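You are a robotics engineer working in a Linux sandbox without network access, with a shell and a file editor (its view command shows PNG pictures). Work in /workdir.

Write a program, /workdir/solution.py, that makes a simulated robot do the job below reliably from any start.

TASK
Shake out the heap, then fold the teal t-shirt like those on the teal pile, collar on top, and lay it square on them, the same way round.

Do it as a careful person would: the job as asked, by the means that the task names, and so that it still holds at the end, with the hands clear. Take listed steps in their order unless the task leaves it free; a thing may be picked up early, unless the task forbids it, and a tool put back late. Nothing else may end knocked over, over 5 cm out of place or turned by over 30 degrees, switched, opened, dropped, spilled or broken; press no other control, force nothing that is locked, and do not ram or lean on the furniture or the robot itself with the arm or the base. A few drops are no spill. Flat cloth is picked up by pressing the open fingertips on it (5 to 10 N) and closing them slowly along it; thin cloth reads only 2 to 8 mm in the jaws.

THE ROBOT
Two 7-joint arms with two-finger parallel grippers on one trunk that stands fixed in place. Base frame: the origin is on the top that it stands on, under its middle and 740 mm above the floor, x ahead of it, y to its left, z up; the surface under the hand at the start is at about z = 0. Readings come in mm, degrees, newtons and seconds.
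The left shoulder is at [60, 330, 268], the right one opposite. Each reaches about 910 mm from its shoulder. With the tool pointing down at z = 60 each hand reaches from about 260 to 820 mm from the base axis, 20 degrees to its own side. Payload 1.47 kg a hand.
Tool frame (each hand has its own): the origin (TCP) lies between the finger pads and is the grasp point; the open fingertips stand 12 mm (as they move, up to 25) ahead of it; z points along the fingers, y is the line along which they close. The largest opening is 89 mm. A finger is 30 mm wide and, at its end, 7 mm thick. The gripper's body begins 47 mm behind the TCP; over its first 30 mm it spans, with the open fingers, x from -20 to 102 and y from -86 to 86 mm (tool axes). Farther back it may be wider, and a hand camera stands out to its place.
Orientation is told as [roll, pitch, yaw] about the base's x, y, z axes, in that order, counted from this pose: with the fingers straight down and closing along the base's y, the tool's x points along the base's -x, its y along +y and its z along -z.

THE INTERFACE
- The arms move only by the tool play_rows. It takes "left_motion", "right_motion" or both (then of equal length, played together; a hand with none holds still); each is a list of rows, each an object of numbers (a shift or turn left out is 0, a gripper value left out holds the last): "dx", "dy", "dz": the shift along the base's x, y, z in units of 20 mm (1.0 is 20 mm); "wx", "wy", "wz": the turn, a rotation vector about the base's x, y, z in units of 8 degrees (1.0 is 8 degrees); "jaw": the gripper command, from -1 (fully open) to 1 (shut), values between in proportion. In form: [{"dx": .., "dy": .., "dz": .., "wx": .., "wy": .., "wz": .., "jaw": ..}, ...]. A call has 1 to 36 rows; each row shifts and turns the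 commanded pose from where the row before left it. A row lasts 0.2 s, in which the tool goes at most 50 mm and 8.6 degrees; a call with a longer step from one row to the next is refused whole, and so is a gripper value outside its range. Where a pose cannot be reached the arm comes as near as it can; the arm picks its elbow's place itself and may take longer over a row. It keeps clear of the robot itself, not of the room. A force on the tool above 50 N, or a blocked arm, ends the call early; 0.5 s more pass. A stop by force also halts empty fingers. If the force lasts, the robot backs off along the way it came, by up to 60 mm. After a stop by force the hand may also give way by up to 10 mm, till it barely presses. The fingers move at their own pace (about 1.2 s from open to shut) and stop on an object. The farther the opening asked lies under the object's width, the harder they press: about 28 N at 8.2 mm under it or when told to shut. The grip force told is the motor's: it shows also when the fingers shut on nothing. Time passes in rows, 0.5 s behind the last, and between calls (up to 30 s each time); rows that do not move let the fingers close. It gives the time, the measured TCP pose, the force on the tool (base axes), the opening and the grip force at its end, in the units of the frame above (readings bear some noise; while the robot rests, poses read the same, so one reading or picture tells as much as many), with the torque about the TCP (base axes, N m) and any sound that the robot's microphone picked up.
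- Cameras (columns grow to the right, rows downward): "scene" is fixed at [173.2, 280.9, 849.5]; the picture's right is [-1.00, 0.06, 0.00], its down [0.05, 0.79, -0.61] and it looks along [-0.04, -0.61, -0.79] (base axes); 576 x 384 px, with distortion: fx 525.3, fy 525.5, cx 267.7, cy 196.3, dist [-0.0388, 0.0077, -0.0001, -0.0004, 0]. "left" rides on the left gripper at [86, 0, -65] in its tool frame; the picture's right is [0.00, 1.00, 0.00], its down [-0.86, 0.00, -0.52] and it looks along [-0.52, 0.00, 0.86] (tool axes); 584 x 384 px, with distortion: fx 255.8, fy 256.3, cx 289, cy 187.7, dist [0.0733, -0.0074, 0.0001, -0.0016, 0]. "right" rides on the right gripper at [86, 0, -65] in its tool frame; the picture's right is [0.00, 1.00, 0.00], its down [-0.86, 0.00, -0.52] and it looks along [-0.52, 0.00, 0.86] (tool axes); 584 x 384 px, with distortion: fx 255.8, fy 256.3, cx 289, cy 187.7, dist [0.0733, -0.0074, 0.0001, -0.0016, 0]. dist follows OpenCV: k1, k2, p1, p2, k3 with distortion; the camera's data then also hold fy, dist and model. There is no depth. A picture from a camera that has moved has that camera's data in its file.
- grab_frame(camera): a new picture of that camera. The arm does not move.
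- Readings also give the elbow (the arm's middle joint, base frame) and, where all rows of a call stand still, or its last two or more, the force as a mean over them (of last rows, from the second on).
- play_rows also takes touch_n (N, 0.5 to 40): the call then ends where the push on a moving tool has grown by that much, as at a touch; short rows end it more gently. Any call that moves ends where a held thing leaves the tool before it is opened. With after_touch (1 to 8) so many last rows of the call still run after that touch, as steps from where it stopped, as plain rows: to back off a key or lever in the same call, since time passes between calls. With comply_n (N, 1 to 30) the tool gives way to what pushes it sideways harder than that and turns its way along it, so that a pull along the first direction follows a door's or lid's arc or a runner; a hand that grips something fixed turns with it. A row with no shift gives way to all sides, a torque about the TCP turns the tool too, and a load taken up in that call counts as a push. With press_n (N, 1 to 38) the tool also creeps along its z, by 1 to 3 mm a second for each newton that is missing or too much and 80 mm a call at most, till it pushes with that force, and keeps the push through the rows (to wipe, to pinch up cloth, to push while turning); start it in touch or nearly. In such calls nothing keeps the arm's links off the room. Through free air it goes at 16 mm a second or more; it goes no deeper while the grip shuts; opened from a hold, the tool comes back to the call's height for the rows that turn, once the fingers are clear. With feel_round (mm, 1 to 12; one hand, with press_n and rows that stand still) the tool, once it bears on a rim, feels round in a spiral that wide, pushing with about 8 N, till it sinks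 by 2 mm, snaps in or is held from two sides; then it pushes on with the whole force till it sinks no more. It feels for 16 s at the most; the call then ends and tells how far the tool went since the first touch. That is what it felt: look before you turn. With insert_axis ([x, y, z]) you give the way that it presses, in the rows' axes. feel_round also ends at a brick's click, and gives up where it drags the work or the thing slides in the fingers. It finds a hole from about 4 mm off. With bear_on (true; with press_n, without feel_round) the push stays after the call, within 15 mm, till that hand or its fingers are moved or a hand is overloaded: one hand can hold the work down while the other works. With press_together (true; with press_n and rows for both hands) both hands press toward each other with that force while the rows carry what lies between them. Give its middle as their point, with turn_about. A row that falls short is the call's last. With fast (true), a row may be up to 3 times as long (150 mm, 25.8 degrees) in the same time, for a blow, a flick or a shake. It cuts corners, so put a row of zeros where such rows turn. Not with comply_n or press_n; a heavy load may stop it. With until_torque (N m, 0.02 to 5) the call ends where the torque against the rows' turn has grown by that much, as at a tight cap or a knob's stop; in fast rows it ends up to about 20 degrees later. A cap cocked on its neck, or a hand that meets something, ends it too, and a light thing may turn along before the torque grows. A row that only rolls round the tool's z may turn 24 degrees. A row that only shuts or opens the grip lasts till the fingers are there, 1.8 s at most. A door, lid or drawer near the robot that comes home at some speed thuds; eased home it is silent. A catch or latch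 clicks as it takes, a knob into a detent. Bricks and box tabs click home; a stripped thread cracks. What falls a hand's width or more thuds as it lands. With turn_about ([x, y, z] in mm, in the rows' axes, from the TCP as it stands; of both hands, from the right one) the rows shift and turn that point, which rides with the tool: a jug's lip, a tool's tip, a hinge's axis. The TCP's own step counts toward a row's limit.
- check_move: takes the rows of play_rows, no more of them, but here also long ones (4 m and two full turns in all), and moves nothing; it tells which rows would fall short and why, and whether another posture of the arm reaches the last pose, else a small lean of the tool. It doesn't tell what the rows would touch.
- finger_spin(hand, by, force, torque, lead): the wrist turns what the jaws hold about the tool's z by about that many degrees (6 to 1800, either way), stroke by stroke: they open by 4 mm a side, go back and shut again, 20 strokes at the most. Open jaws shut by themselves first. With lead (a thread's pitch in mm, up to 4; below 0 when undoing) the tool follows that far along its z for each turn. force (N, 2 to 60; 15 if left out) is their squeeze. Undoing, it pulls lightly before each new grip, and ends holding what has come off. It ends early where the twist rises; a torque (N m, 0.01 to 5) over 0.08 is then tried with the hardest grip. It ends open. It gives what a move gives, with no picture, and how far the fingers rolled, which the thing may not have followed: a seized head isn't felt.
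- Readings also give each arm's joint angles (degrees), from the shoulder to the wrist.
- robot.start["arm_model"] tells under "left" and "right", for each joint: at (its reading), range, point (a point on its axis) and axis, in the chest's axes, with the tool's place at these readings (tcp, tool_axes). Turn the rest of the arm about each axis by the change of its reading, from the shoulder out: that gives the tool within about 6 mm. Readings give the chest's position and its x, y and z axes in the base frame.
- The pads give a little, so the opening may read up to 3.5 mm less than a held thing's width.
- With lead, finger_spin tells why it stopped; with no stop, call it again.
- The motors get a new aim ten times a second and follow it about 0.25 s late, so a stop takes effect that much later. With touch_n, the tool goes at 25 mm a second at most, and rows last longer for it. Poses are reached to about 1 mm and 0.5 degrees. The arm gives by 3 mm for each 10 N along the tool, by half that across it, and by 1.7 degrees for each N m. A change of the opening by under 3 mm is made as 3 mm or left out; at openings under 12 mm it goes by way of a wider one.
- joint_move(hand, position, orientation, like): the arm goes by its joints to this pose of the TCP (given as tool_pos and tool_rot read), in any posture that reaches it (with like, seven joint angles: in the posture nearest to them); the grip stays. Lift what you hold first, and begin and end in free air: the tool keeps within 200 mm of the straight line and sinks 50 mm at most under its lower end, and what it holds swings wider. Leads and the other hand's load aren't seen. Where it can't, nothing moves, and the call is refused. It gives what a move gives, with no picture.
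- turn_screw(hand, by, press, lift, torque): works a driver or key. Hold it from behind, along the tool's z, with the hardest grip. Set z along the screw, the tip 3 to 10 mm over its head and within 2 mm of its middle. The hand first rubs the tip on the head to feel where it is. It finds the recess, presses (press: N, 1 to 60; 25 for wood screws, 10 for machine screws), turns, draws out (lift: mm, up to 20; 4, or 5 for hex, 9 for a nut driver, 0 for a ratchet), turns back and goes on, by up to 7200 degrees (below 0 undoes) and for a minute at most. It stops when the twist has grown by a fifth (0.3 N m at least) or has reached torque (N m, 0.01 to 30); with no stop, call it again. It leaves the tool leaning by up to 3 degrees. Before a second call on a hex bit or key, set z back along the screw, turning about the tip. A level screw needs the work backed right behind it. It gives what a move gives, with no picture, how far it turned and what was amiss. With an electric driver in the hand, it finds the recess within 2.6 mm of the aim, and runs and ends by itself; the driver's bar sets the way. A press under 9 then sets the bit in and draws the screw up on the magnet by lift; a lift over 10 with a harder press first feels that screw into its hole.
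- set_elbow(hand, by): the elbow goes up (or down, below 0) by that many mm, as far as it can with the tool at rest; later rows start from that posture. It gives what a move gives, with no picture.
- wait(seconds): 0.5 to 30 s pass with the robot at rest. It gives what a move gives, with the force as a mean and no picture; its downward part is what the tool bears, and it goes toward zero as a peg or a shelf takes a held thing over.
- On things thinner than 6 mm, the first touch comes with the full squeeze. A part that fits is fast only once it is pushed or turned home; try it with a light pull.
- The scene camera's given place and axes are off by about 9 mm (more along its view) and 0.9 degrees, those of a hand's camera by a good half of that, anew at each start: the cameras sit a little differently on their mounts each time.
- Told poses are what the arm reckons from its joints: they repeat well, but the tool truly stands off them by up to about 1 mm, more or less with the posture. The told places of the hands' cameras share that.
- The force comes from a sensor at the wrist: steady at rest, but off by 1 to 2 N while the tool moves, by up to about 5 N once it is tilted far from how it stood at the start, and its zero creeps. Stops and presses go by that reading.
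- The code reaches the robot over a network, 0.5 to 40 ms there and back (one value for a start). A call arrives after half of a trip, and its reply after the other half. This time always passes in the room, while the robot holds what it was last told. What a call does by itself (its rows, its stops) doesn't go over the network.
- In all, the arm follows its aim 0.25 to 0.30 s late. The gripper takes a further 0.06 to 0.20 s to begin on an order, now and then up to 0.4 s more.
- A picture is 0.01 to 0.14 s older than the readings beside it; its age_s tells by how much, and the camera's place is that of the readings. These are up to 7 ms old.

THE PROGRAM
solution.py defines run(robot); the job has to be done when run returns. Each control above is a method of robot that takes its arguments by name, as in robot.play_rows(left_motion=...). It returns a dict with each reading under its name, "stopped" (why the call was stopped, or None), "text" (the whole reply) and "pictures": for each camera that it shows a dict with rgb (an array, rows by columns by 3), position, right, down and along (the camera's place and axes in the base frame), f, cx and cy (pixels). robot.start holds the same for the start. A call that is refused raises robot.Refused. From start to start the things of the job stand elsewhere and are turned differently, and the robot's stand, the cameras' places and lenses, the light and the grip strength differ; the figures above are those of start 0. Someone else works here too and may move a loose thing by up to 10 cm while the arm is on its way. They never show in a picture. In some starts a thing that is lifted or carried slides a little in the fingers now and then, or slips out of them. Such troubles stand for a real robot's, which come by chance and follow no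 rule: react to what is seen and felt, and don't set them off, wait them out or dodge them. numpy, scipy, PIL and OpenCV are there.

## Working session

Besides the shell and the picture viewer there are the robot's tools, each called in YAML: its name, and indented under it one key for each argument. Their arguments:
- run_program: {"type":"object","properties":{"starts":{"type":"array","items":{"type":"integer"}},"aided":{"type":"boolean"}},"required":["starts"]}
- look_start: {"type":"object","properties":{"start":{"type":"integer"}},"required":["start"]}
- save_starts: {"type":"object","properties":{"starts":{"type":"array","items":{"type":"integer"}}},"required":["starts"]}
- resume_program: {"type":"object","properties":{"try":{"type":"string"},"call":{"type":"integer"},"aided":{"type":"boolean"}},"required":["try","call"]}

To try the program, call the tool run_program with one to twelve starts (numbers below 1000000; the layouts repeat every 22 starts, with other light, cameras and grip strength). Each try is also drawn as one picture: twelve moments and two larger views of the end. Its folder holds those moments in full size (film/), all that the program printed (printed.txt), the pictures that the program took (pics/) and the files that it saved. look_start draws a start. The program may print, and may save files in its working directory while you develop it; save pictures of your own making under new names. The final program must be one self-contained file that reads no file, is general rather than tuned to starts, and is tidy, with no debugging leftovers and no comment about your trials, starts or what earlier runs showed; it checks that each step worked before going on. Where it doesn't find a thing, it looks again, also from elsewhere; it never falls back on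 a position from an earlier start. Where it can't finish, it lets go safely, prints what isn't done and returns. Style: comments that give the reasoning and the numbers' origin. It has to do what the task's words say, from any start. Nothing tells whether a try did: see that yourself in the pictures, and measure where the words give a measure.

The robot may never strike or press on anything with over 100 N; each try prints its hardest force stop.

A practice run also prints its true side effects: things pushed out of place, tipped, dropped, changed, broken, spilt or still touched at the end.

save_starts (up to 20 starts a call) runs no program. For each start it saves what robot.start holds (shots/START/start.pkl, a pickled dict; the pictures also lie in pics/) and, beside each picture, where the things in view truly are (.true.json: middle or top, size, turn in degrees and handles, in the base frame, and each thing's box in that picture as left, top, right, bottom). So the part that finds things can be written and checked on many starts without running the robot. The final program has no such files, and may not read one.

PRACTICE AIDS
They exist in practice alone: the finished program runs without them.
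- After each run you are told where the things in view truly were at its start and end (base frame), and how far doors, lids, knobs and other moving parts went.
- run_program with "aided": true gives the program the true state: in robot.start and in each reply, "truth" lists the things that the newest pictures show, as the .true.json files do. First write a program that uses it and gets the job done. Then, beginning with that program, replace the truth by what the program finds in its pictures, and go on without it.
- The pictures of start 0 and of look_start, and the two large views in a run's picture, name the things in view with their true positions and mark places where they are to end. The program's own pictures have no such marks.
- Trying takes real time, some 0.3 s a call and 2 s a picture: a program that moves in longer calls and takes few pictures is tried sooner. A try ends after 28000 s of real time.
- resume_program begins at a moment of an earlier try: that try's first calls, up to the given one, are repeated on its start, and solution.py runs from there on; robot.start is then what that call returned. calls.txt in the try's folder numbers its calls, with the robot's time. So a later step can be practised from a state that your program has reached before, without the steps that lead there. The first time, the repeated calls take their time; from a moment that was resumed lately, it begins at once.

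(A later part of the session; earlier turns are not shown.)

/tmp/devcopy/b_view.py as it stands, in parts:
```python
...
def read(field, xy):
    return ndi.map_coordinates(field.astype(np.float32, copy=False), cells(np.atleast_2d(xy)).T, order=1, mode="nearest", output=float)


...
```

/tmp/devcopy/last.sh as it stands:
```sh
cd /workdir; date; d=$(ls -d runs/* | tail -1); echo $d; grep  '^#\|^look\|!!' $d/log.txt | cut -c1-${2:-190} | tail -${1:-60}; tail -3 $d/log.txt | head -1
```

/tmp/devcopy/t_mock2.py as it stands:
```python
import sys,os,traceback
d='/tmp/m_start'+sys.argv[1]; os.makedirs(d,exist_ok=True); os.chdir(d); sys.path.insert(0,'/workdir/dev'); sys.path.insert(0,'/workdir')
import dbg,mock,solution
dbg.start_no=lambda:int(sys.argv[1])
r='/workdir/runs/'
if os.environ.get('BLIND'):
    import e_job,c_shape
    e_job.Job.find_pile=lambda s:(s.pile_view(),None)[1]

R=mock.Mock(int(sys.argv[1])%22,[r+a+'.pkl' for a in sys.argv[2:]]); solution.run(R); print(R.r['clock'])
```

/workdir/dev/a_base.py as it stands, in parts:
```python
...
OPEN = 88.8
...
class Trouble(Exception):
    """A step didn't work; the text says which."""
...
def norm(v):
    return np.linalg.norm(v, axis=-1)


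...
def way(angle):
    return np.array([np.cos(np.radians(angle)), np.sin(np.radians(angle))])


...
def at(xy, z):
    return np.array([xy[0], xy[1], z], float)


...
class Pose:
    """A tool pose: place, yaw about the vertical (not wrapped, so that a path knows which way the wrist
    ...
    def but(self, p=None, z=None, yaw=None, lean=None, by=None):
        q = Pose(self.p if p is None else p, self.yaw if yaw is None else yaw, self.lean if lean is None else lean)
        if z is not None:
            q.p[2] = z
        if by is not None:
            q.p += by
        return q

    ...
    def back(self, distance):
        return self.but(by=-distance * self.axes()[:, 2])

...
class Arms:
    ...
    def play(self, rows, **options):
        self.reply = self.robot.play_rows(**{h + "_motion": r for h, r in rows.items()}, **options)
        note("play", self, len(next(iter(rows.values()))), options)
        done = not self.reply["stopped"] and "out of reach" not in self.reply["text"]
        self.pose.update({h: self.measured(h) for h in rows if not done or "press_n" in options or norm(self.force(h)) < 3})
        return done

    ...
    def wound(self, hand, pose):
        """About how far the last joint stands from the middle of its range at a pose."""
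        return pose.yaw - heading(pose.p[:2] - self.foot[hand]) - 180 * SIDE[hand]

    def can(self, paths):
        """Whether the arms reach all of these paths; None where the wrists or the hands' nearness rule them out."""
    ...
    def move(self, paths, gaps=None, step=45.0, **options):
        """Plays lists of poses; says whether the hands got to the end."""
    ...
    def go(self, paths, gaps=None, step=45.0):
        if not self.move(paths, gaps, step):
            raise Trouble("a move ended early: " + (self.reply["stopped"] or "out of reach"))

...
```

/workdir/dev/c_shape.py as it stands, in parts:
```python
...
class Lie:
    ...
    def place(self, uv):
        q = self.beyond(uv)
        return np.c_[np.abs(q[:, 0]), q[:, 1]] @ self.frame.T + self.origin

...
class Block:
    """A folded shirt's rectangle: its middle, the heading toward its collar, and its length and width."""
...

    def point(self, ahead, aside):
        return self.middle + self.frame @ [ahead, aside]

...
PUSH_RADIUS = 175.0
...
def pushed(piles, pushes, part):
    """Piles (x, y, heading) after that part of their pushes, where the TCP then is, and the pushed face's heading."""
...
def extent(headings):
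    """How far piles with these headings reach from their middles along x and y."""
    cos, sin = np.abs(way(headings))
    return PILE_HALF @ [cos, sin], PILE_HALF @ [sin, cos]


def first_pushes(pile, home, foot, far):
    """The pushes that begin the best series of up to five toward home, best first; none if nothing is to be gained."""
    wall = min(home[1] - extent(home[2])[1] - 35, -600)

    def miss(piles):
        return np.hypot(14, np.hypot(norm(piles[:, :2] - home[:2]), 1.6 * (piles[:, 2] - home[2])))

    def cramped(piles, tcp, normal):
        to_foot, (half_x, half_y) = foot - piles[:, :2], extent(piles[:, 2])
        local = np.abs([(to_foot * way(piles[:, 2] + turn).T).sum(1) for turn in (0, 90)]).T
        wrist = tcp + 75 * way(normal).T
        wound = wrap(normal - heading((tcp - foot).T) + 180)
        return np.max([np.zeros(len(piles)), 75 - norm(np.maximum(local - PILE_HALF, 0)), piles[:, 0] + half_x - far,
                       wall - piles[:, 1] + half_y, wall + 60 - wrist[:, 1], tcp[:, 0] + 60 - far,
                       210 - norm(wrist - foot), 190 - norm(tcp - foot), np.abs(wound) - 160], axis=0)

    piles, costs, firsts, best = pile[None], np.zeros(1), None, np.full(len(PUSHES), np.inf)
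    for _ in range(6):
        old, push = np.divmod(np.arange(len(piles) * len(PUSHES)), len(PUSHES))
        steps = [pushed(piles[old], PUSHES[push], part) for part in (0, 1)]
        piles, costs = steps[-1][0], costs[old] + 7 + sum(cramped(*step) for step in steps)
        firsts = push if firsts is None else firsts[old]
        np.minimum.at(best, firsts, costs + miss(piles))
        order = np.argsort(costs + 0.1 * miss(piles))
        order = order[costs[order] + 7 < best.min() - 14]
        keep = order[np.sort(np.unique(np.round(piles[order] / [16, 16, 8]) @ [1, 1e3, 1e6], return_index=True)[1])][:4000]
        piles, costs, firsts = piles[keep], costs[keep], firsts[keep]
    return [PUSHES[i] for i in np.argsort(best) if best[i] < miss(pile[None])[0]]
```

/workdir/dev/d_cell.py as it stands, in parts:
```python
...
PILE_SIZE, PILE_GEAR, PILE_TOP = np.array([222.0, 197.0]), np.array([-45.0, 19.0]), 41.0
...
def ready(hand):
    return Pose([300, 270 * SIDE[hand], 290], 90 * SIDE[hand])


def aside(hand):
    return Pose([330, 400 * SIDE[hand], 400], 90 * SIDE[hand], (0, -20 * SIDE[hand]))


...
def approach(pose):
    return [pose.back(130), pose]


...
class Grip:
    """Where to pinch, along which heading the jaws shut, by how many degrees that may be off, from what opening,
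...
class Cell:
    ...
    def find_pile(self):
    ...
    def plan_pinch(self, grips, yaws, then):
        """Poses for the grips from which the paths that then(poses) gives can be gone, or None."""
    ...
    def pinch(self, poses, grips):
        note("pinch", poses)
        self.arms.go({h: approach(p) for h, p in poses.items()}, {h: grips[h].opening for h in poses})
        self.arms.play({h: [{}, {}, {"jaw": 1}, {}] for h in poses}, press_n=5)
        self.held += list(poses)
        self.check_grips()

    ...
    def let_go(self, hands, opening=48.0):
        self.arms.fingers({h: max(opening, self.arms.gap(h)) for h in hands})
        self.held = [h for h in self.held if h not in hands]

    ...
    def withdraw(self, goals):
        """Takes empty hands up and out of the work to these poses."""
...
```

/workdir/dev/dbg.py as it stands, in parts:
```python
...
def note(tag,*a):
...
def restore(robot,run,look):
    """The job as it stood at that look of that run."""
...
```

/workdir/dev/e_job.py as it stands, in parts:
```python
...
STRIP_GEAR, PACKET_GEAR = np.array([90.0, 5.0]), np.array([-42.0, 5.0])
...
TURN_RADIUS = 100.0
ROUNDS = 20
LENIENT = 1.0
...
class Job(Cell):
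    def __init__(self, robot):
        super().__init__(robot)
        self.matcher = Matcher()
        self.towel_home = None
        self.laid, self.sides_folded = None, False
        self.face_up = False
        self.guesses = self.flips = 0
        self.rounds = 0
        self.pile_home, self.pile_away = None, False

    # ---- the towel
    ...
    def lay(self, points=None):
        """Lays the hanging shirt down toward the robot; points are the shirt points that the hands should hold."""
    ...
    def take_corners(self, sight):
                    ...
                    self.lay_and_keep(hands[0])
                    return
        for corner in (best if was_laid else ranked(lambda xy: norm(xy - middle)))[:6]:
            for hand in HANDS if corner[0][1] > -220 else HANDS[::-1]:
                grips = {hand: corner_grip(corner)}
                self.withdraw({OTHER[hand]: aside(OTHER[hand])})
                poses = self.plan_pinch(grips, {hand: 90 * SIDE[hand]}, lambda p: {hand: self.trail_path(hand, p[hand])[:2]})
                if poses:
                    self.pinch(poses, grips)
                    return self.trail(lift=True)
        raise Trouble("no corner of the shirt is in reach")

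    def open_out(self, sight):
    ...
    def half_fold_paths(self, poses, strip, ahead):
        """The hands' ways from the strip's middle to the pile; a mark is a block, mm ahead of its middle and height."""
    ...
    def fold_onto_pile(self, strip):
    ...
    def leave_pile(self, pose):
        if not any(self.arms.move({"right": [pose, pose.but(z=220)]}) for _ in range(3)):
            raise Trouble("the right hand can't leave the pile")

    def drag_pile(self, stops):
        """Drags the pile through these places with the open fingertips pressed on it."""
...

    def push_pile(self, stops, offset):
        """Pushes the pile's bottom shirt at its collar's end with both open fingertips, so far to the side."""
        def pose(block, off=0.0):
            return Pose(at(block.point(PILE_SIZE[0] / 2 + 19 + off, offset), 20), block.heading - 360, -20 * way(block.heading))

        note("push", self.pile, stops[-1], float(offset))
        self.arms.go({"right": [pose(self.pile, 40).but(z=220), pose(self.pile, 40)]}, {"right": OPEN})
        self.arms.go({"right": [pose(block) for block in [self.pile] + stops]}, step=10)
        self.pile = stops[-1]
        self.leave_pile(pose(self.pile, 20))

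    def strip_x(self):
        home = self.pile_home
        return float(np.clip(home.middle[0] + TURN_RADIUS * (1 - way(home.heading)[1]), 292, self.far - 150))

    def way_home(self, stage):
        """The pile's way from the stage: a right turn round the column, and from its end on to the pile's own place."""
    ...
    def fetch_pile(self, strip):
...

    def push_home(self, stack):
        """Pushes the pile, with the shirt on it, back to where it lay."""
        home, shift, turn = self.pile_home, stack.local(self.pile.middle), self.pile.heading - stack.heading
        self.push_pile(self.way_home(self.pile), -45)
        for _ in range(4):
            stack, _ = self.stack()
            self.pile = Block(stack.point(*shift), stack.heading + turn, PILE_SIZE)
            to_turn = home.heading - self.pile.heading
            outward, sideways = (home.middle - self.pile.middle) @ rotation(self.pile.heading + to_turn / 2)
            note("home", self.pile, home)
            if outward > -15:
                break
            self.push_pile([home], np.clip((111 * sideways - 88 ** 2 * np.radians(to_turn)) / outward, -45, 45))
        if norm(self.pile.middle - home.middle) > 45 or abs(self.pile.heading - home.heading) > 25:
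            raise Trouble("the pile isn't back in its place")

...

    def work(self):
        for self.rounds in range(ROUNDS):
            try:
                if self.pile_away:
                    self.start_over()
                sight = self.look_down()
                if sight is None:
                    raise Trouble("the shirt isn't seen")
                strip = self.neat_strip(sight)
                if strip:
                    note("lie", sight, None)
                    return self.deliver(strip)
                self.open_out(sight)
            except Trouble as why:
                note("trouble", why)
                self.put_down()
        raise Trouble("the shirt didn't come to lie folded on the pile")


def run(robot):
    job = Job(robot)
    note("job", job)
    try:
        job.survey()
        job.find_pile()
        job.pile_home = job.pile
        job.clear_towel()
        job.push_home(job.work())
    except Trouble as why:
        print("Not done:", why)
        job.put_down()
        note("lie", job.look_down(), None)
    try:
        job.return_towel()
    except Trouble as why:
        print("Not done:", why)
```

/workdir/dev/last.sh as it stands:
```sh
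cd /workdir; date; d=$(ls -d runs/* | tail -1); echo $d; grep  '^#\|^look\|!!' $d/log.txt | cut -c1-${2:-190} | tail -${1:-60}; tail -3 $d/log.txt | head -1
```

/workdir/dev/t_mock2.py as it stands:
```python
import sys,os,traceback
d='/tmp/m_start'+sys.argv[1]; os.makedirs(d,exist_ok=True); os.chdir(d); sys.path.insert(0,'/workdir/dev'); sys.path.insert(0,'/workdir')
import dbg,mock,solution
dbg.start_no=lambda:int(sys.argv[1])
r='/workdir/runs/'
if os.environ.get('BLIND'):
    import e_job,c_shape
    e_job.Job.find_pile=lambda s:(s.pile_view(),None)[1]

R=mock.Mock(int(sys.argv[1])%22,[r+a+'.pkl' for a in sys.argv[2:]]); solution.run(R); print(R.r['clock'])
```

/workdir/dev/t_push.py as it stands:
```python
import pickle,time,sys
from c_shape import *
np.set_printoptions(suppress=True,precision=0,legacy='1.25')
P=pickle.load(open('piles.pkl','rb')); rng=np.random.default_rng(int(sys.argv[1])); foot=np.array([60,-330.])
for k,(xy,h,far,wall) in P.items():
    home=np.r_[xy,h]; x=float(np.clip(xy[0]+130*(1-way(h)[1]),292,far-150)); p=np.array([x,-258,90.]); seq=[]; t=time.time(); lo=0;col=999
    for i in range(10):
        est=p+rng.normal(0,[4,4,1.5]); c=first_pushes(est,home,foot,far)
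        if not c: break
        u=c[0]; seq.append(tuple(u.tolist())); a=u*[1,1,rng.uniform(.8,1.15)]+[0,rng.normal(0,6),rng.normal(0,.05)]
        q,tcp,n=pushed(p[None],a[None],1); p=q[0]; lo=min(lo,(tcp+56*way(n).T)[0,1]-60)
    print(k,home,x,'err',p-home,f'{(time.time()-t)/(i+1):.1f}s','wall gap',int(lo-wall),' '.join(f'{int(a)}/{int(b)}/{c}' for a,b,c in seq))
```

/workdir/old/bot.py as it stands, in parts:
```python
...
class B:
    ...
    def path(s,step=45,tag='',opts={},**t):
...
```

```bash
cd /workdir/dev; python - <<'E'
s=open('c_shape.py').read()
s=s.replace('''    wall = min(home[1] - extent(home[2])[1] - 35, -600)
''','''    rear, wall = np.minimum(home[:2] - extent(home[2]) - 30, [20, -600])
''')
s=s.replace('''                       wall - piles[:, 1] + half_y, wall + 60''','''                       rear - piles[:, 0] + half_x, wall - piles[:, 1] + half_y, wall + 60''')
s=s.replace("np.hypot(14, ","np.hypot(18, ").replace("best.min() - 14]","best.min() - 18]")
open('c_shape.py','w').write(s)

s=open('e_job.py').read()
a=s.index("    def push_pile(self, stops, offset):"); b=s.index("    def strip_x(self):")
s=s[:a]+'''    def push_pile(self, push):
        """Pushes a face of the pile's bottom shirt with the fingertips; says whether the arm could."""
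        arms = self.arms
        piles, tcps, normals = pushed(self.pile.numbers()[None], push[None], np.linspace(0, 1, 5))
        yaws = normals - 360 * np.round(arms.wound("right", Pose(at(tcps[0], 0), normals[0])) / 360)
        stroke = [Pose(at(tcp, 32), yaw, -12 * way(yaw)) for tcp, yaw in zip(tcps, yaws)]
        before, after = (pose.but(by=at(30 * way(pose.yaw), 0)) for pose in (stroke[0], stroke[-1]))
        if not arms.can({"right": [before.but(z=220), before] + stroke + [after, after.but(z=220)]}):
            return False
        note("push", self.pile, push)
        arms.go({"right": [before.but(z=220), before]}, {"right": 30})
        arms.move({"right": stroke + [after]}, step=12)
        self.pile = Block(piles[-1, :2], piles[-1, 2], PILE_SIZE)
        self.leave_pile(arms.pose["right"])
        return True

'''+s[b:]
s=s.replace("home.middle[0] + TURN_RADIUS * (1 - way(home.heading)[1]), 292","home.middle[0] + PUSH_RADIUS * (1 - way(home.heading)[1]), 292")
a=s.index("    def push_home(self, stack):"); b=s.index("    def work(self):")
s=s[:a]+'''    def at_home(self):
        return norm(self.pile.middle - self.pile_home.middle) < 38 and abs(self.pile.heading - self.pile_home.heading) < 23

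    def push_home(self):
        """Pushes the pile, with the shirt on it, back to where it lay."""
        for _ in range(14):
            pushes = first_pushes(self.pile.numbers(), self.pile_home.numbers(), self.arms.foot["right"], self.far)
            if not any(self.push_pile(push) for push in pushes[:12]):
                break
            stack, _ = self.stack()
            self.pile = Block(stack.middle, stack.heading, PILE_SIZE)
        note("home", self.pile, self.pile_home)
        if not self.at_home():
            raise Trouble("the pile isn't back in its place")

    def start_over(self):
        """Takes the shirt off the pile, if it lies there, and drags the pile back."""
        arms = self.arms
        self.withdraw({"left": aside("left"), "right": ready("right")})
        if self.pile_covered:
            grips = {"right": Grip(self.pile.point(60, 0), self.pile.heading, 40, level=PILE_TOP + 35)}
            away = [Pose([300, y, z], -90, (0, lean)) for y, z, lean in ((-230, 480, 10), (140, 480, 30), (140, 160, 10))]
            poses = self.plan_pinch(grips, {"right": -140}, lambda p: {"right": [p["right"].but(z=300)] + away})
            if not poses:
                raise Trouble("the shirt on the pile is out of reach")
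            arms.go({"right": approach(poses["right"])}, {"right": grips["right"].opening})
            arms.play({"right": [{}] * 22 + [{"jaw": 1}, {}]}, press_n=5)
            arms.go({"right": [poses["right"].but(z=300)] + away})
            self.let_go(["right"], OPEN)
            self.withdraw({"right": ready("right")})
        self.find_pile()
        stops = self.way_home(self.pile) if self.pile.heading > 60 else []
        for _ in range(3):
            self.drag_pile(stops + [self.pile_home])
            self.find_pile()
            stops = []
            if self.at_home():
                self.pile_away = self.pile_covered = False
                return
        raise Trouble("the pile isn't back in its place")

    def deliver(self, strip):
        """Folds the strip in half onto the pile and pushes the two to the pile's place."""
        self.sides_folded = False
        self.fetch_pile(strip)
        self.fold_onto_pile(strip)
        stack, overhang = self.stack()
        note("scene", self.robot)
        if stack.gear is None or overhang > 24 * LENIENT or np.any(np.abs(stack.gear - PACKET_GEAR) > [22, 35]):
            raise Trouble("the shirt doesn't lie square on the pile")
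        self.push_home()

'''+s[b:]
s=s.replace("        self.pile_home, self.pile_away = None, False\n","        self.pile_home, self.pile_away, self.pile_covered = None, False, False\n")
s=s.replace("""        self.pinch(poses, grips)
        paths = self.half_fold_paths(poses, strip, ahead)
""","""        self.pinch(poses, grips)
        self.pile_covered = True
        paths = self.half_fold_paths(poses, strip, ahead)
""")
s=s.replace("        job.push_home(job.work())\n","        job.work()\n")
open('e_job.py','w').write(s)
s=open('c_shape.py').read()
s=s.replace('''    def point(self, ahead, aside):''','''    def numbers(self):
        return np.r_[self.middle, self.heading]

    def point(self, ahead, aside):''')
open('c_shape.py','w').write(s)
E
sed -i 's/xy\[0\]+130/xy[0]+175/' t_push.py; python t_push.py 2
cat > /workdir/solution.py <<'E'
import sys; sys.path.insert(0,'/workdir/dev')
import dbg, e_job
from e_job import *
def run(robot):
    job=dbg.restore(robot,'037_start15',23); arms=job.arms
    job.pile=Block([354,-260],90,PILE_SIZE)
    strip=Block([352,103],90,[464,197]); strip.gear=np.array([87.4,-10.6])
    job.fetch_pile=lambda s:None
    try: job.deliver(strip)
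    except Trouble as why: note('end',why)
    note('scene',robot)
    try: job.start_over()
    except Trouble as why: note('end',why)
    note('scene',robot)
E
```

```text
0 [  84. -526.    6.] 292.0 err [-0. -6.  4.] 0.0s wall gap 103 0/120/-0.5 0/120/-1.0 0/120/-0.5
1 [ 247. -537.   -5.] 339.0 err [ 5. -3.  8.] 0.2s wall gap 49 0/30/0.5 0/85/-0.5 180/55/-0.5 0/85/0.0 0/120/-1.0 0/120/-1.0 180/120/0.0 0/30/-1.0
2 [  90. -528.    2.] 289.0 err [15. -9. 12.] 0.0s wall gap 138 0/85/-0.5 0/120/-0.5 0/120/-1.0 0/30/-1.0
3 [ 172. -565.   24.] 292.0 err [-2. 16.  2.] 0.0s wall gap 273 0/85/0.0 0/30/-1.0 0/85/-0.5 0/120/-1.0
4 [ 174. -565.  -27.] 389.0 err [-0. -2. -1.] 0.2s wall gap 104 0/85/-0.5 0/120/0.0 0/120/-1.0 180/55/-1.0 0/30/0.5 0/85/-1.0 0/55/-1.0 90/30/-0.5
5 [ 280. -420.   24.] 383.821087461735 err [-11.  -7.  -5.] 0.0s wall gap 160 0/85/-1.0 0/120/-1.0
6 [  90. -571.   10.] 289.0 err [ 7.  4. -4.] 0.1s wall gap 71 0/120/-0.5 0/30/0.0 0/120/-0.5 0/120/-1.0
7 [ 284. -364.    5.] 389.0 err [8. 6. 4.] 0.2s wall gap 212 180/120/0.0 0/120/-0.5 270/85/-0.5 270/55/-1.0 90/120/-1.0 90/55/0.5
8 [ 149. -527.    3.] 314.8412076574848 err [ 3. -4.  4.] 0.1s wall gap 70 0/85/-0.5 0/30/1.0 0/120/-1.0 0/55/-1.0 180/30/-1.0 0/85/-1.0
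9 [ 266. -506.   -8.] 389.0 err [-5. 17. 13.] 0.1s wall gap 157 0/85/-0.5 0/120/-1.0 0/120/-0.5 180/120/0.0 0/55/-0.5
10 [ 109. -548.  -26.] 289.0 err [-17. -10.   3.] 0.3s wall gap 17 0/85/0.0 0/120/-0.5 0/120/-1.0 0/85/-1.0 180/85/-0.5 0/120/-0.5
11 [ 266. -508.  -17.] 389.0 err [10. 12.  0.] 0.3s wall gap 190 180/55/0.0 0/85/-0.5 0/30/-0.5 0/120/-1.0 180/85/0.0 270/120/-0.5 90/120/-1.0 90/85/0.5 90/30/-1.0
12 [ 214. -569.    9.] 361.6239686179596 err [-12.  -9.   3.] 0.1s wall gap 179 0/120/0.0 0/55/-0.5 180/30/0.0 0/85/-1.0 0/120/-1.0 0/30/-1.0 0/30/-1.0
13 [ 101. -546.   32.] 289.0 err [  7. -13.   6.] 0.0s wall gap 249 0/120/-0.5 0/120/-1.0 0/120/0.0
14 [ 243. -501.   -7.] 389.0 err [ 4. -2.  6.] 0.1s wall gap 124 0/85/-0.5 0/120/-1.0 90/55/-1.0 0/30/1.0 0/85/-1.0
15 [ 235. -498.   -3.] 389.0 err [-2.  0.  1.] 0.1s wall gap 148 0/120/-1.0 0/55/-0.5 270/30/0.0 90/120/-1.0 0/85/0.0
16 [ 131. -534.    5.] 289.0 err [-7. -4. -3.] 0.0s wall gap 88 0/120/0.0 0/120/-1.0 0/120/-1.0
17 [ 179. -574.  -25.] 389.0 err [10. -3.  1.] 0.2s wall gap 128 0/120/0.0 0/55/-1.0 0/120/-1.0 0/120/-1.0 180/55/0.0 0/55/-1.0 90/30/-1.0
18 [ 238. -542.  -30.] 389.0 err [ 4. 31. 12.] 0.4s wall gap 128 180/30/-1.0 0/55/0.0 0/30/0.5 0/120/-1.0 180/30/0.5 0/85/-1.0 180/30/0.5 270/120/-0.5 90/85/-0.5 90/120/-0.5
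19 [  67. -551.    5.] 289.0 err [ 2.  6. -6.] 0.0s wall gap 108 0/120/-0.5 0/120/-0.5 0/85/-1.0 180/55/-0.5 0/55/-0.5 0/85/-0.5
20 [ 294. -419.   -3.] 389.0 err [ 13. -10.  -1.] 0.1s wall gap 149 180/55/-0.5 0/120/-1.0 0/55/-0.5 270/85/-0.5 90/120/-1.0 90/30/0.0
21 [ 287. -464.   21.] 389.0 err [ -1. -25.  12.] 0.0s wall gap 156 0/120/-0.5 0/120/-1.0
```

resume_program:
  try: "037_start15"
  call: 179
  aided: true

```text
start 15: the program crashed; ended at 381 s after 15 calls; force stops 0; side effects: tee pile was pushed out of place; bed towel was pushed out of place; picture: runs/041_start15/film.png
truly, at the start (base frame, mm): teal t-shirt middle [220.0, -152.0, 35.0], its own corners (two of the hem, then the upper outer ends) [[245.0, -213.0, 1.0], [197.0, -162.0, 1.0], [230.0, -45.0, 1.0], [259.0, -128.0, 1.0]], the middle of its top edge [241.0, -137.0, 77.0], 17% lying open; towel middle [437.0, -28.0, 27.0], its own corners [[377.0, -28.0, 1.0], [439.0, -98.0, 19.0], [374.0, -50.0, 50.0], [443.0, 95.0, 1.0]], 22% lying open; folded teal t-shirt middle [235.0, -498.0, 31.0], turned -93.0 degrees; folded teal t-shirt middle [244.0, -498.0, 10.0], turned -96.0 degrees; winder leaflet middle [635.0, -243.0, 133.0], turned -90.0 degrees; box leaflet middle [635.0, 207.0, 133.0], turned -90.0 degrees
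truly, at the end (base frame, mm): teal t-shirt middle [343.0, -270.0, 54.0], its own corners (two of the hem, then the upper outer ends) [[285.0, -158.0, 50.0], [387.0, -154.0, 49.0], [297.0, -229.0, 71.0], [313.0, -274.0, 50.0]], the middle of its top edge [345.0, -148.0, 47.0], 28% lying open; folded teal t-shirt middle [352.0, -260.0, 31.0], turned 2.0 degrees; folded teal t-shirt middle [347.0, -252.0, 10.0], turned -1.0 degrees; towel middle [384.0, 448.0, 20.0], its own corners [[303.0, 498.0, 1.0], [375.0, 365.0, 6.0], [336.0, 418.0, 43.0], [407.0, 561.0, 1.0]], 25% lying open; winder leaflet middle [635.0, -243.0, 133.0], turned -90.0 degrees
Traceback (most recent call last):
  File "solution.py", line 9, in run
    try: job.deliver(strip)
         ~~~~~~~~~~~^^^^^^^
  File "/workdir/dev/e_job.py", line 538, in deliver
    stack, overhang = self.stack()
                      ~~~~~~~~~~^^
  File "/workdir/dev/e_job.py", line 484, in stack
    plan = self.pile_view().plan(PILE_TOP + 8)
           ~~~~~~~~~~~~~~^^
  File "/workdir/dev/d_cell.py", line 82, in pile_view
    return self.look("right")
           ~~~~~~~~~^^^^^^^^^
  File "/workdir/dev/d_cell.py", line 55, in look
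    return View(self.picture(hand), self.mount[hand])
                ~~~~~~~~~~~~^^^^^^
  File "/workdir/dev/d_cell.py", line 51, in picture
    note("look", reply["pictures"][hand], reply.get("truth"), self.mount[hand])
    ~~~~^^^^^^^^^^^^^^^^^^^^^^^^^^^^^^^^^^^^^^^^^^^^^^^^^^^^^^^^^^^^^^^^^^^^^^^
  File "/workdir/dev/a_base.py", line 19, in note
    HOOK[0](*a)
    ~~~~~~~^^^^
  File "/workdir/dev/dbg.py", line 24, in note
    if j: pickle.dump({k:v for k,v in j.__dict__.items() if k not in('robot','arms','matcher')}|{'pose':j.arms.pose},open(f's{N[0]:03d}.pkl','wb'))
          ~~~~~~~~~~~^^^^^^^^^^^^^^^^^^^^^^^^^^^^^^^^^^^^^^^^^^^^^^^^^^^^^^^^^^^^^^^^^^^^^^^^^^^^^^^^^^^^^^^^^^^^^^^^^^^^^^^^^^^^^^^^^^^^^^^^^^^^^^
AttributeError: Can't get local object 'run.<locals>.<lambda>'
```

```bash
cd /workdir; bash dev/last.sh 80 220
```

```text
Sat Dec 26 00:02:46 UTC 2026
runs/041_start15
# hold half
# pinch {'left': <[274. 112.  31.] 180 [-0.  0.]>, 'right': <[430. 112.  34.] -180 [-12.  -0.]>}
look 23 c15 [[285, -158, 50], [387, -154, 49], [297, -229, 71], [313, -274, 50]] neck [345.0, -148.0, 47.0] 0.28
     l <[330. 400. 400.] 90 [  0. -20.]> F [0.0, -0.3, 0.3] gap 88.4 0.1 [-30, -30, 0, 117, 17, 103, -118]
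```

```bash
cd /workdir; sed -i 's/job.fetch_pile=lambda s:None/Job.fetch_pile=lambda j,s:None/' solution.py; sed -i "s/j.__dict__.update(d); job.pile_home/XX/" dev/dbg.py; grep -n "pile_home" dev/dbg.py
```

```text
39:    job.arms.pose=d.pop('pose'); job.__dict__.update(d); job.pile_home=d.get('pile_home') or job.pile; job.pile=Block(job.pile.middle,job.pile.heading,job.pile.size); note('job',job); N[0]=look-1
```

resume_program:
  try: "037_start15"
  call: 179
  aided: true

```text
start 15: the program ran to its end; ended at 539 s after 78 calls; force stops 0; side effects: bed towel was pushed out of place; picture: runs/042_start15/film.png
truly, at the start (base frame, mm): teal t-shirt middle [220.0, -152.0, 35.0], its own corners (two of the hem, then the upper outer ends) [[245.0, -213.0, 1.0], [197.0, -162.0, 1.0], [230.0, -45.0, 1.0], [259.0, -128.0, 1.0]], the middle of its top edge [241.0, -137.0, 77.0], 17% lying open; towel middle [437.0, -28.0, 27.0], its own corners [[377.0, -28.0, 1.0], [439.0, -98.0, 19.0], [374.0, -50.0, 50.0], [443.0, 95.0, 1.0]], 22% lying open; folded teal t-shirt middle [235.0, -498.0, 31.0], turned -93.0 degrees; folded teal t-shirt middle [244.0, -498.0, 10.0], turned -96.0 degrees; winder leaflet middle [635.0, -243.0, 133.0], turned -90.0 degrees; box leaflet middle [635.0, 207.0, 133.0], turned -90.0 degrees
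truly, at the end (base frame, mm): teal t-shirt middle [294.0, 161.0, 40.0], its own corners (two of the hem, then the upper outer ends) [[214.0, 214.0, 2.0], [337.0, 231.0, 2.0], [306.0, 191.0, 59.0], [260.0, 203.0, 17.0]], the middle of its top edge [328.0, 139.0, 71.0], 14% lying open; folded teal t-shirt middle [238.0, -499.0, 31.0], turned -95.0 degrees; folded teal t-shirt middle [244.0, -498.0, 10.0], turned -97.0 degrees; towel middle [384.0, 448.0, 20.0], its own corners [[303.0, 498.0, 1.0], [375.0, 365.0, 6.0], [336.0, 418.0, 43.0], [407.0, 561.0, 1.0]], 25% lying open
```

```bash
cd /workdir; bash dev/last.sh 80 220
```

```text
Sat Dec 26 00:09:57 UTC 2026
runs/042_start15
# hold half
# pinch {'left': <[274. 112.  31.] 180 [-0.  0.]>, 'right': <[430. 112.  34.] -180 [-12.  -0.]>}
look 23 c15 [[287, -157, 50], [392, -155, 49], [300, -227, 72], [316, -271, 50]] neck [348.0, -149.0, 46.0] 0.28
# stack <[ 351. -266.] 90.0 [231. 212.]> fill 0.99 out 7 gear [-35.7  -9.4] <[ 354. -260.] 90.0 [222. 197.]> 15.5
look 24 c16 [[287, -157, 50], [392, -155, 49], [300, -227, 72], [316, -271, 50]] neck [348.0, -149.0, 46.0] 0.28
# push <[ 354. -260.] 90.0 [222. 197.]> [ 0.  85.  -0.5]
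look 25 c22 [[301, -231, 51], [403, -254, 49], [296, -303, 72], [302, -350, 50]] neck [362.0, -238.0, 46.0] 0.27
# stack <[ 337. -353.] 75.6 [231. 213.]> fill 0.99 out 8 gear [-35.3  -9.7] <[ 344. -344.] 76.1 [222. 197.]> 19.15
# push <[ 337. -353.] 75.6 [222. 197.]> [180.  30.  -1.]
look 26 c28 [[319, -214, 51], [418, -246, 49], [307, -285, 72], [309, -332, 50]] neck [379.0, -226.0, 46.0] 0.28
# stack <[ 343. -339.] 69.8 [231. 213.]> fill 0.99 out 8 gear [-35.1  -9.9] <[ 346. -325.] 65.8 [222. 197.]> 22.69
# push <[ 343. -339.] 69.8 [222. 197.]> [  0. 120.  -1.]
look 27 c34 [[308, -308, 51], [369, -393, 49], [257, -358, 72], [229, -396, 50]] neck [349.0, -353.0, 46.0] 0.28
# stack <[ 253. -421.] 34.5 [231. 213.]> fill 0.99 out 7 gear [-35.2  -8.6] <[ 266. -431.] 30.5 [222. 197.]> 29.82
# push <[ 253. -421.] 34.5 [222. 197.]> [180.   85.    0.5]
look 28 c40 [[345, -249, 51], [418, -324, 49], [302, -307, 72], [281, -349, 50]] neck [393.0, -288.0, 46.0] 0.28
# stack <[ 309. -370.] 41.9 [231. 213.]> fill 0.99 out 7 gear [-35.8  -9.9] <[ 317. -364.] 48.4 [222. 197.]> 22.6
# push <[ 309. -370.] 41.9 [222. 197.]> [ 0.  30.  -0.5]
look 29 c46 [[328, -275, 51], [394, -355, 49], [280, -328, 72], [255, -368, 50]] neck [372.0, -317.0, 46.0] 0.28
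# stack <[ 281. -392.] 38.0 [231. 213.]> fill 0.99 out 8 gear [-35.8  -9.3] <[ 286. -389.] 37.0 [222. 197.]> 14.86
# push <[ 281. -392.] 38.0 [222. 197.]> [ 90. 120.  -1.]
look 30 c52 [[420, -455, 51], [407, -558, 49], [348, -457, 72], [302, -466, 50]] neck [419.0, -515.0, 46.0] 0.28
# stack <[ 303. -501.] -9.3 [231. 213.]> fill 0.99 out 7 gear [-36.1  -9.5] <[ 318. -506.] -1.3 [222. 197.]> 30.26
# push <[ 303. -501.] -9.3 [222. 197.]> [ 0. 55.  0.]
look 31 c58 [[364, -446, 51], [347, -549, 49], [292, -445, 72], [246, -452, 50]] neck [361.0, -507.0, 46.0] 0.28
# stack <[ 246. -487.] -10.3 [231. 213.]> fill 0.99 out 8 gear [-36.   -8.9] <[ 249. -492.] -9.3 [222. 197.]> 17.09
# home <[ 246. -487.] -10.3 [222. 197.]> <[ 236. -500.] -5.2 [222. 197.]>
look 32 c59 [[364, -446, 51], [347, -549, 49], [292, -445, 72], [246, -452, 50]] neck [361.0, -507.0, 46.0] 0.28
look 33 c71 [[214, 214, 2], [337, 231, 2], [306, 191, 59], [260, 203, 17]] neck [328.0, 139.0, 71.0] 0.14
# pile <[ 251. -490.] -9.2 [222. 197.]> 0.92
look 34 c77 [[214, 214, 2], [337, 231, 2], [306, 191, 59], [260, 203, 17]] neck [328.0, 139.0, 71.0] 0.14
# pile <[ 238. -500.] -6.0 [222. 197.]> 0.92
look 35 c78 [[214, 214, 2], [337, 231, 2], [306, 191, 59], [260, 203, 17]] neck [328.0, 139.0, 71.0] 0.14
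look 34 c77 [[214, 214, 2], [337, 231, 2], [306, 191, 59], [260, 203, 17]] neck [328.0, 139.0, 71.0] 0.14
```

```bash
cd /workdir; cat > solution.py <<'E'
import sys; sys.path.insert(0,'/workdir/dev')
import dbg
from e_job import run
E
sed -i 's/^ROUNDS = 20/ROUNDS = 15/' dev/e_job.py; cp -r dev old/dev_043
cd dev; timeout 500 python t_mock2.py 15 $(for i in 1 2 3 4 5 6 7 8 9 10 11 12 13 14 15 16 17 18 19 20; do printf "025_start15/v%03d " $i; done) 037_start15/v021 037_start15/v022 037_start15/v023 042_start15/v023 042_start15/v025 042_start15/v031 2>&1 | tail -5; grep '^#' /tmp/m_start15/log.txt | cut -c1-140 | grep -v spot | head -70
```

```text
Not done: the shirt didn't come to lie folded on the pile
Not done: the towel isn't seen
417.6
# survey [-0.1  0.5  0.1  2.6 -4.   1.7] [ 0.3 -0.1  0.2  4.4 -1.8 -0.5] 537.03 1501
# pile <[ 236. -500.] -5.5 [222. 197.]> 0.92
# towel [452.5 -12.2]
# towel [387.4 451. ]
# lie area 32 print 0.0
# pinch {'left': <[195. -52.  31.] 147 [-0.  0.]>}
# trail left
# lie area 38 print 0.0
# corners [([248.0, -28.0], 1.03), ([332.0, -20.0], 0.59), ([246.0, 34.0], 0.55), ([374.0, 88.0], 0.47), ([374.0, 134.0], 0.43), ([364.0, 19
# pinch {'right': <[262. -23.  31.] -161 [-0. -0.]>}
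# lay 360.47 350.0 177.03 0.0 False
# lie area 123 print 0.0 [298.9 109.  158.1  37.2 -21.9] 0.937 [[-215, 208], [128, 35]]
# corners [([528.0, -138.0], 0.88), ([484.0, 194.0], 0.86), ([218.0, 186.0], 0.66), ([180.0, 184.0], 0.8), ([170.0, 140.0], 0.57), ([166.0, 
# pinch {'left': <[ 515. -130.   31.] -12 [ 0. -0.]>}
# lay 367.73 350.0 177.03 0.0 False
# lie area 154 print 0.0 [ 88.8 230.   78.2  -8.9   2. ] 0.916 [[173, 458], [-173, 427]]
# corners [([504.0, 16.0], 0.23), ([504.0, 56.0], 0.22), ([498.0, -110.0], 0.24), ([486.0, -144.0], 0.2), ([414.0, -260.0], 1.09), ([440.0, 
# pinch {'right': <[489.  18.  31.] -7 [ 0. -0.]>}
# lay 378.98 350.0 177.03 0.0 False
# lie area 117 print 2144.0 [185.4 102.9 121.3  34.4   4.2] 0.869 [[74, 8], [140, 468]]
# pinch {'left': <[316. 222.  31.] 104 [-0.  0.]>, 'right': <[ 334. -148.   31.] -87 [ 0. -0.]>}
# hold side 2
# lay 396.36 392.07 134.96 0.0 True
# lie area 124 print 0.0 [179.5 108.5 156.9   9.5   1.2] 0.906 [[101, 21], [92, 468]]
# pinch {'left': <[374. 186.  31.] 86 [0. 0.]>, 'right': <[ 348. -204.   31.] -94 [-0. -0.]>}
# hold flip
# lay 416.43 371.54 155.5 0.0 True
# lie area 115 print 1692.0 [175.5  68.5 139.1  18.2  -0.3] 0.966 [[74, 8], [38, 468]]
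# pinch {'left': <[328. 178.  31.] 82 [0. 0.]>, 'right': <[ 275. -221.   31.] -98 [-0. -0.]>}
# hold fold
# lie area 139 print 0.0
# pinch {'left': <[414. 178.  31.] 90 [0. 0.]>, 'right': <[ 402. -172.   31.] -90 [ 0. -0.]>}
# hold strip
# lay 376.17 356.54 170.49 0.0 True
# lie area 120 print 1852.0 [181.7  73.1 144.4  25.6  -0.4] 0.974 [[58, 0], [92, 468]]
# pinch {'left': <[322. 200.  31.] 90 [0. 0.]>, 'right': <[ 320. -207.   31.] -90 [-0. -0.]>}
# hold fold
# block <[352. 103.] 90.0 [464. 197.]> fill 0.99 out 11 gear [ 87.4 -10.6] [ 5  7 65 19  9 56]
# lie area 90 print 6204.0
# pile <[ 236. -500.] -5.2 [222. 197.]> 0.92
# pile <[ 354. -260.] 90.0 [222. 197.]> 0.92
# hold half
# pinch {'left': <[274. 112.  31.] 180 [-0.  0.]>, 'right': <[431. 112.  34.] -180 [-12.  -0.]>}
# stack <[ 351. -266.] 90.0 [231. 212.]> fill 0.99 out 7 gear [-35.7  -9.4] <[ 354. -260.] 90.0 [222. 197.]> 15.7
# push <[ 354. -260.] 90.0 [222. 197.]> [ 0.  85.  -0.5]
# trouble the pile isn't seen
# pile <[ 238. -495.] -11.7 [222. 197.]> 0.48
# pile <[ 238. -495.] -11.7 [222. 197.]> 0.48
# trouble the shirt isn't seen
# trouble the shirt isn't seen
# trouble the shirt isn't seen
# trouble the shirt isn't seen
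# trouble the shirt isn't seen
```

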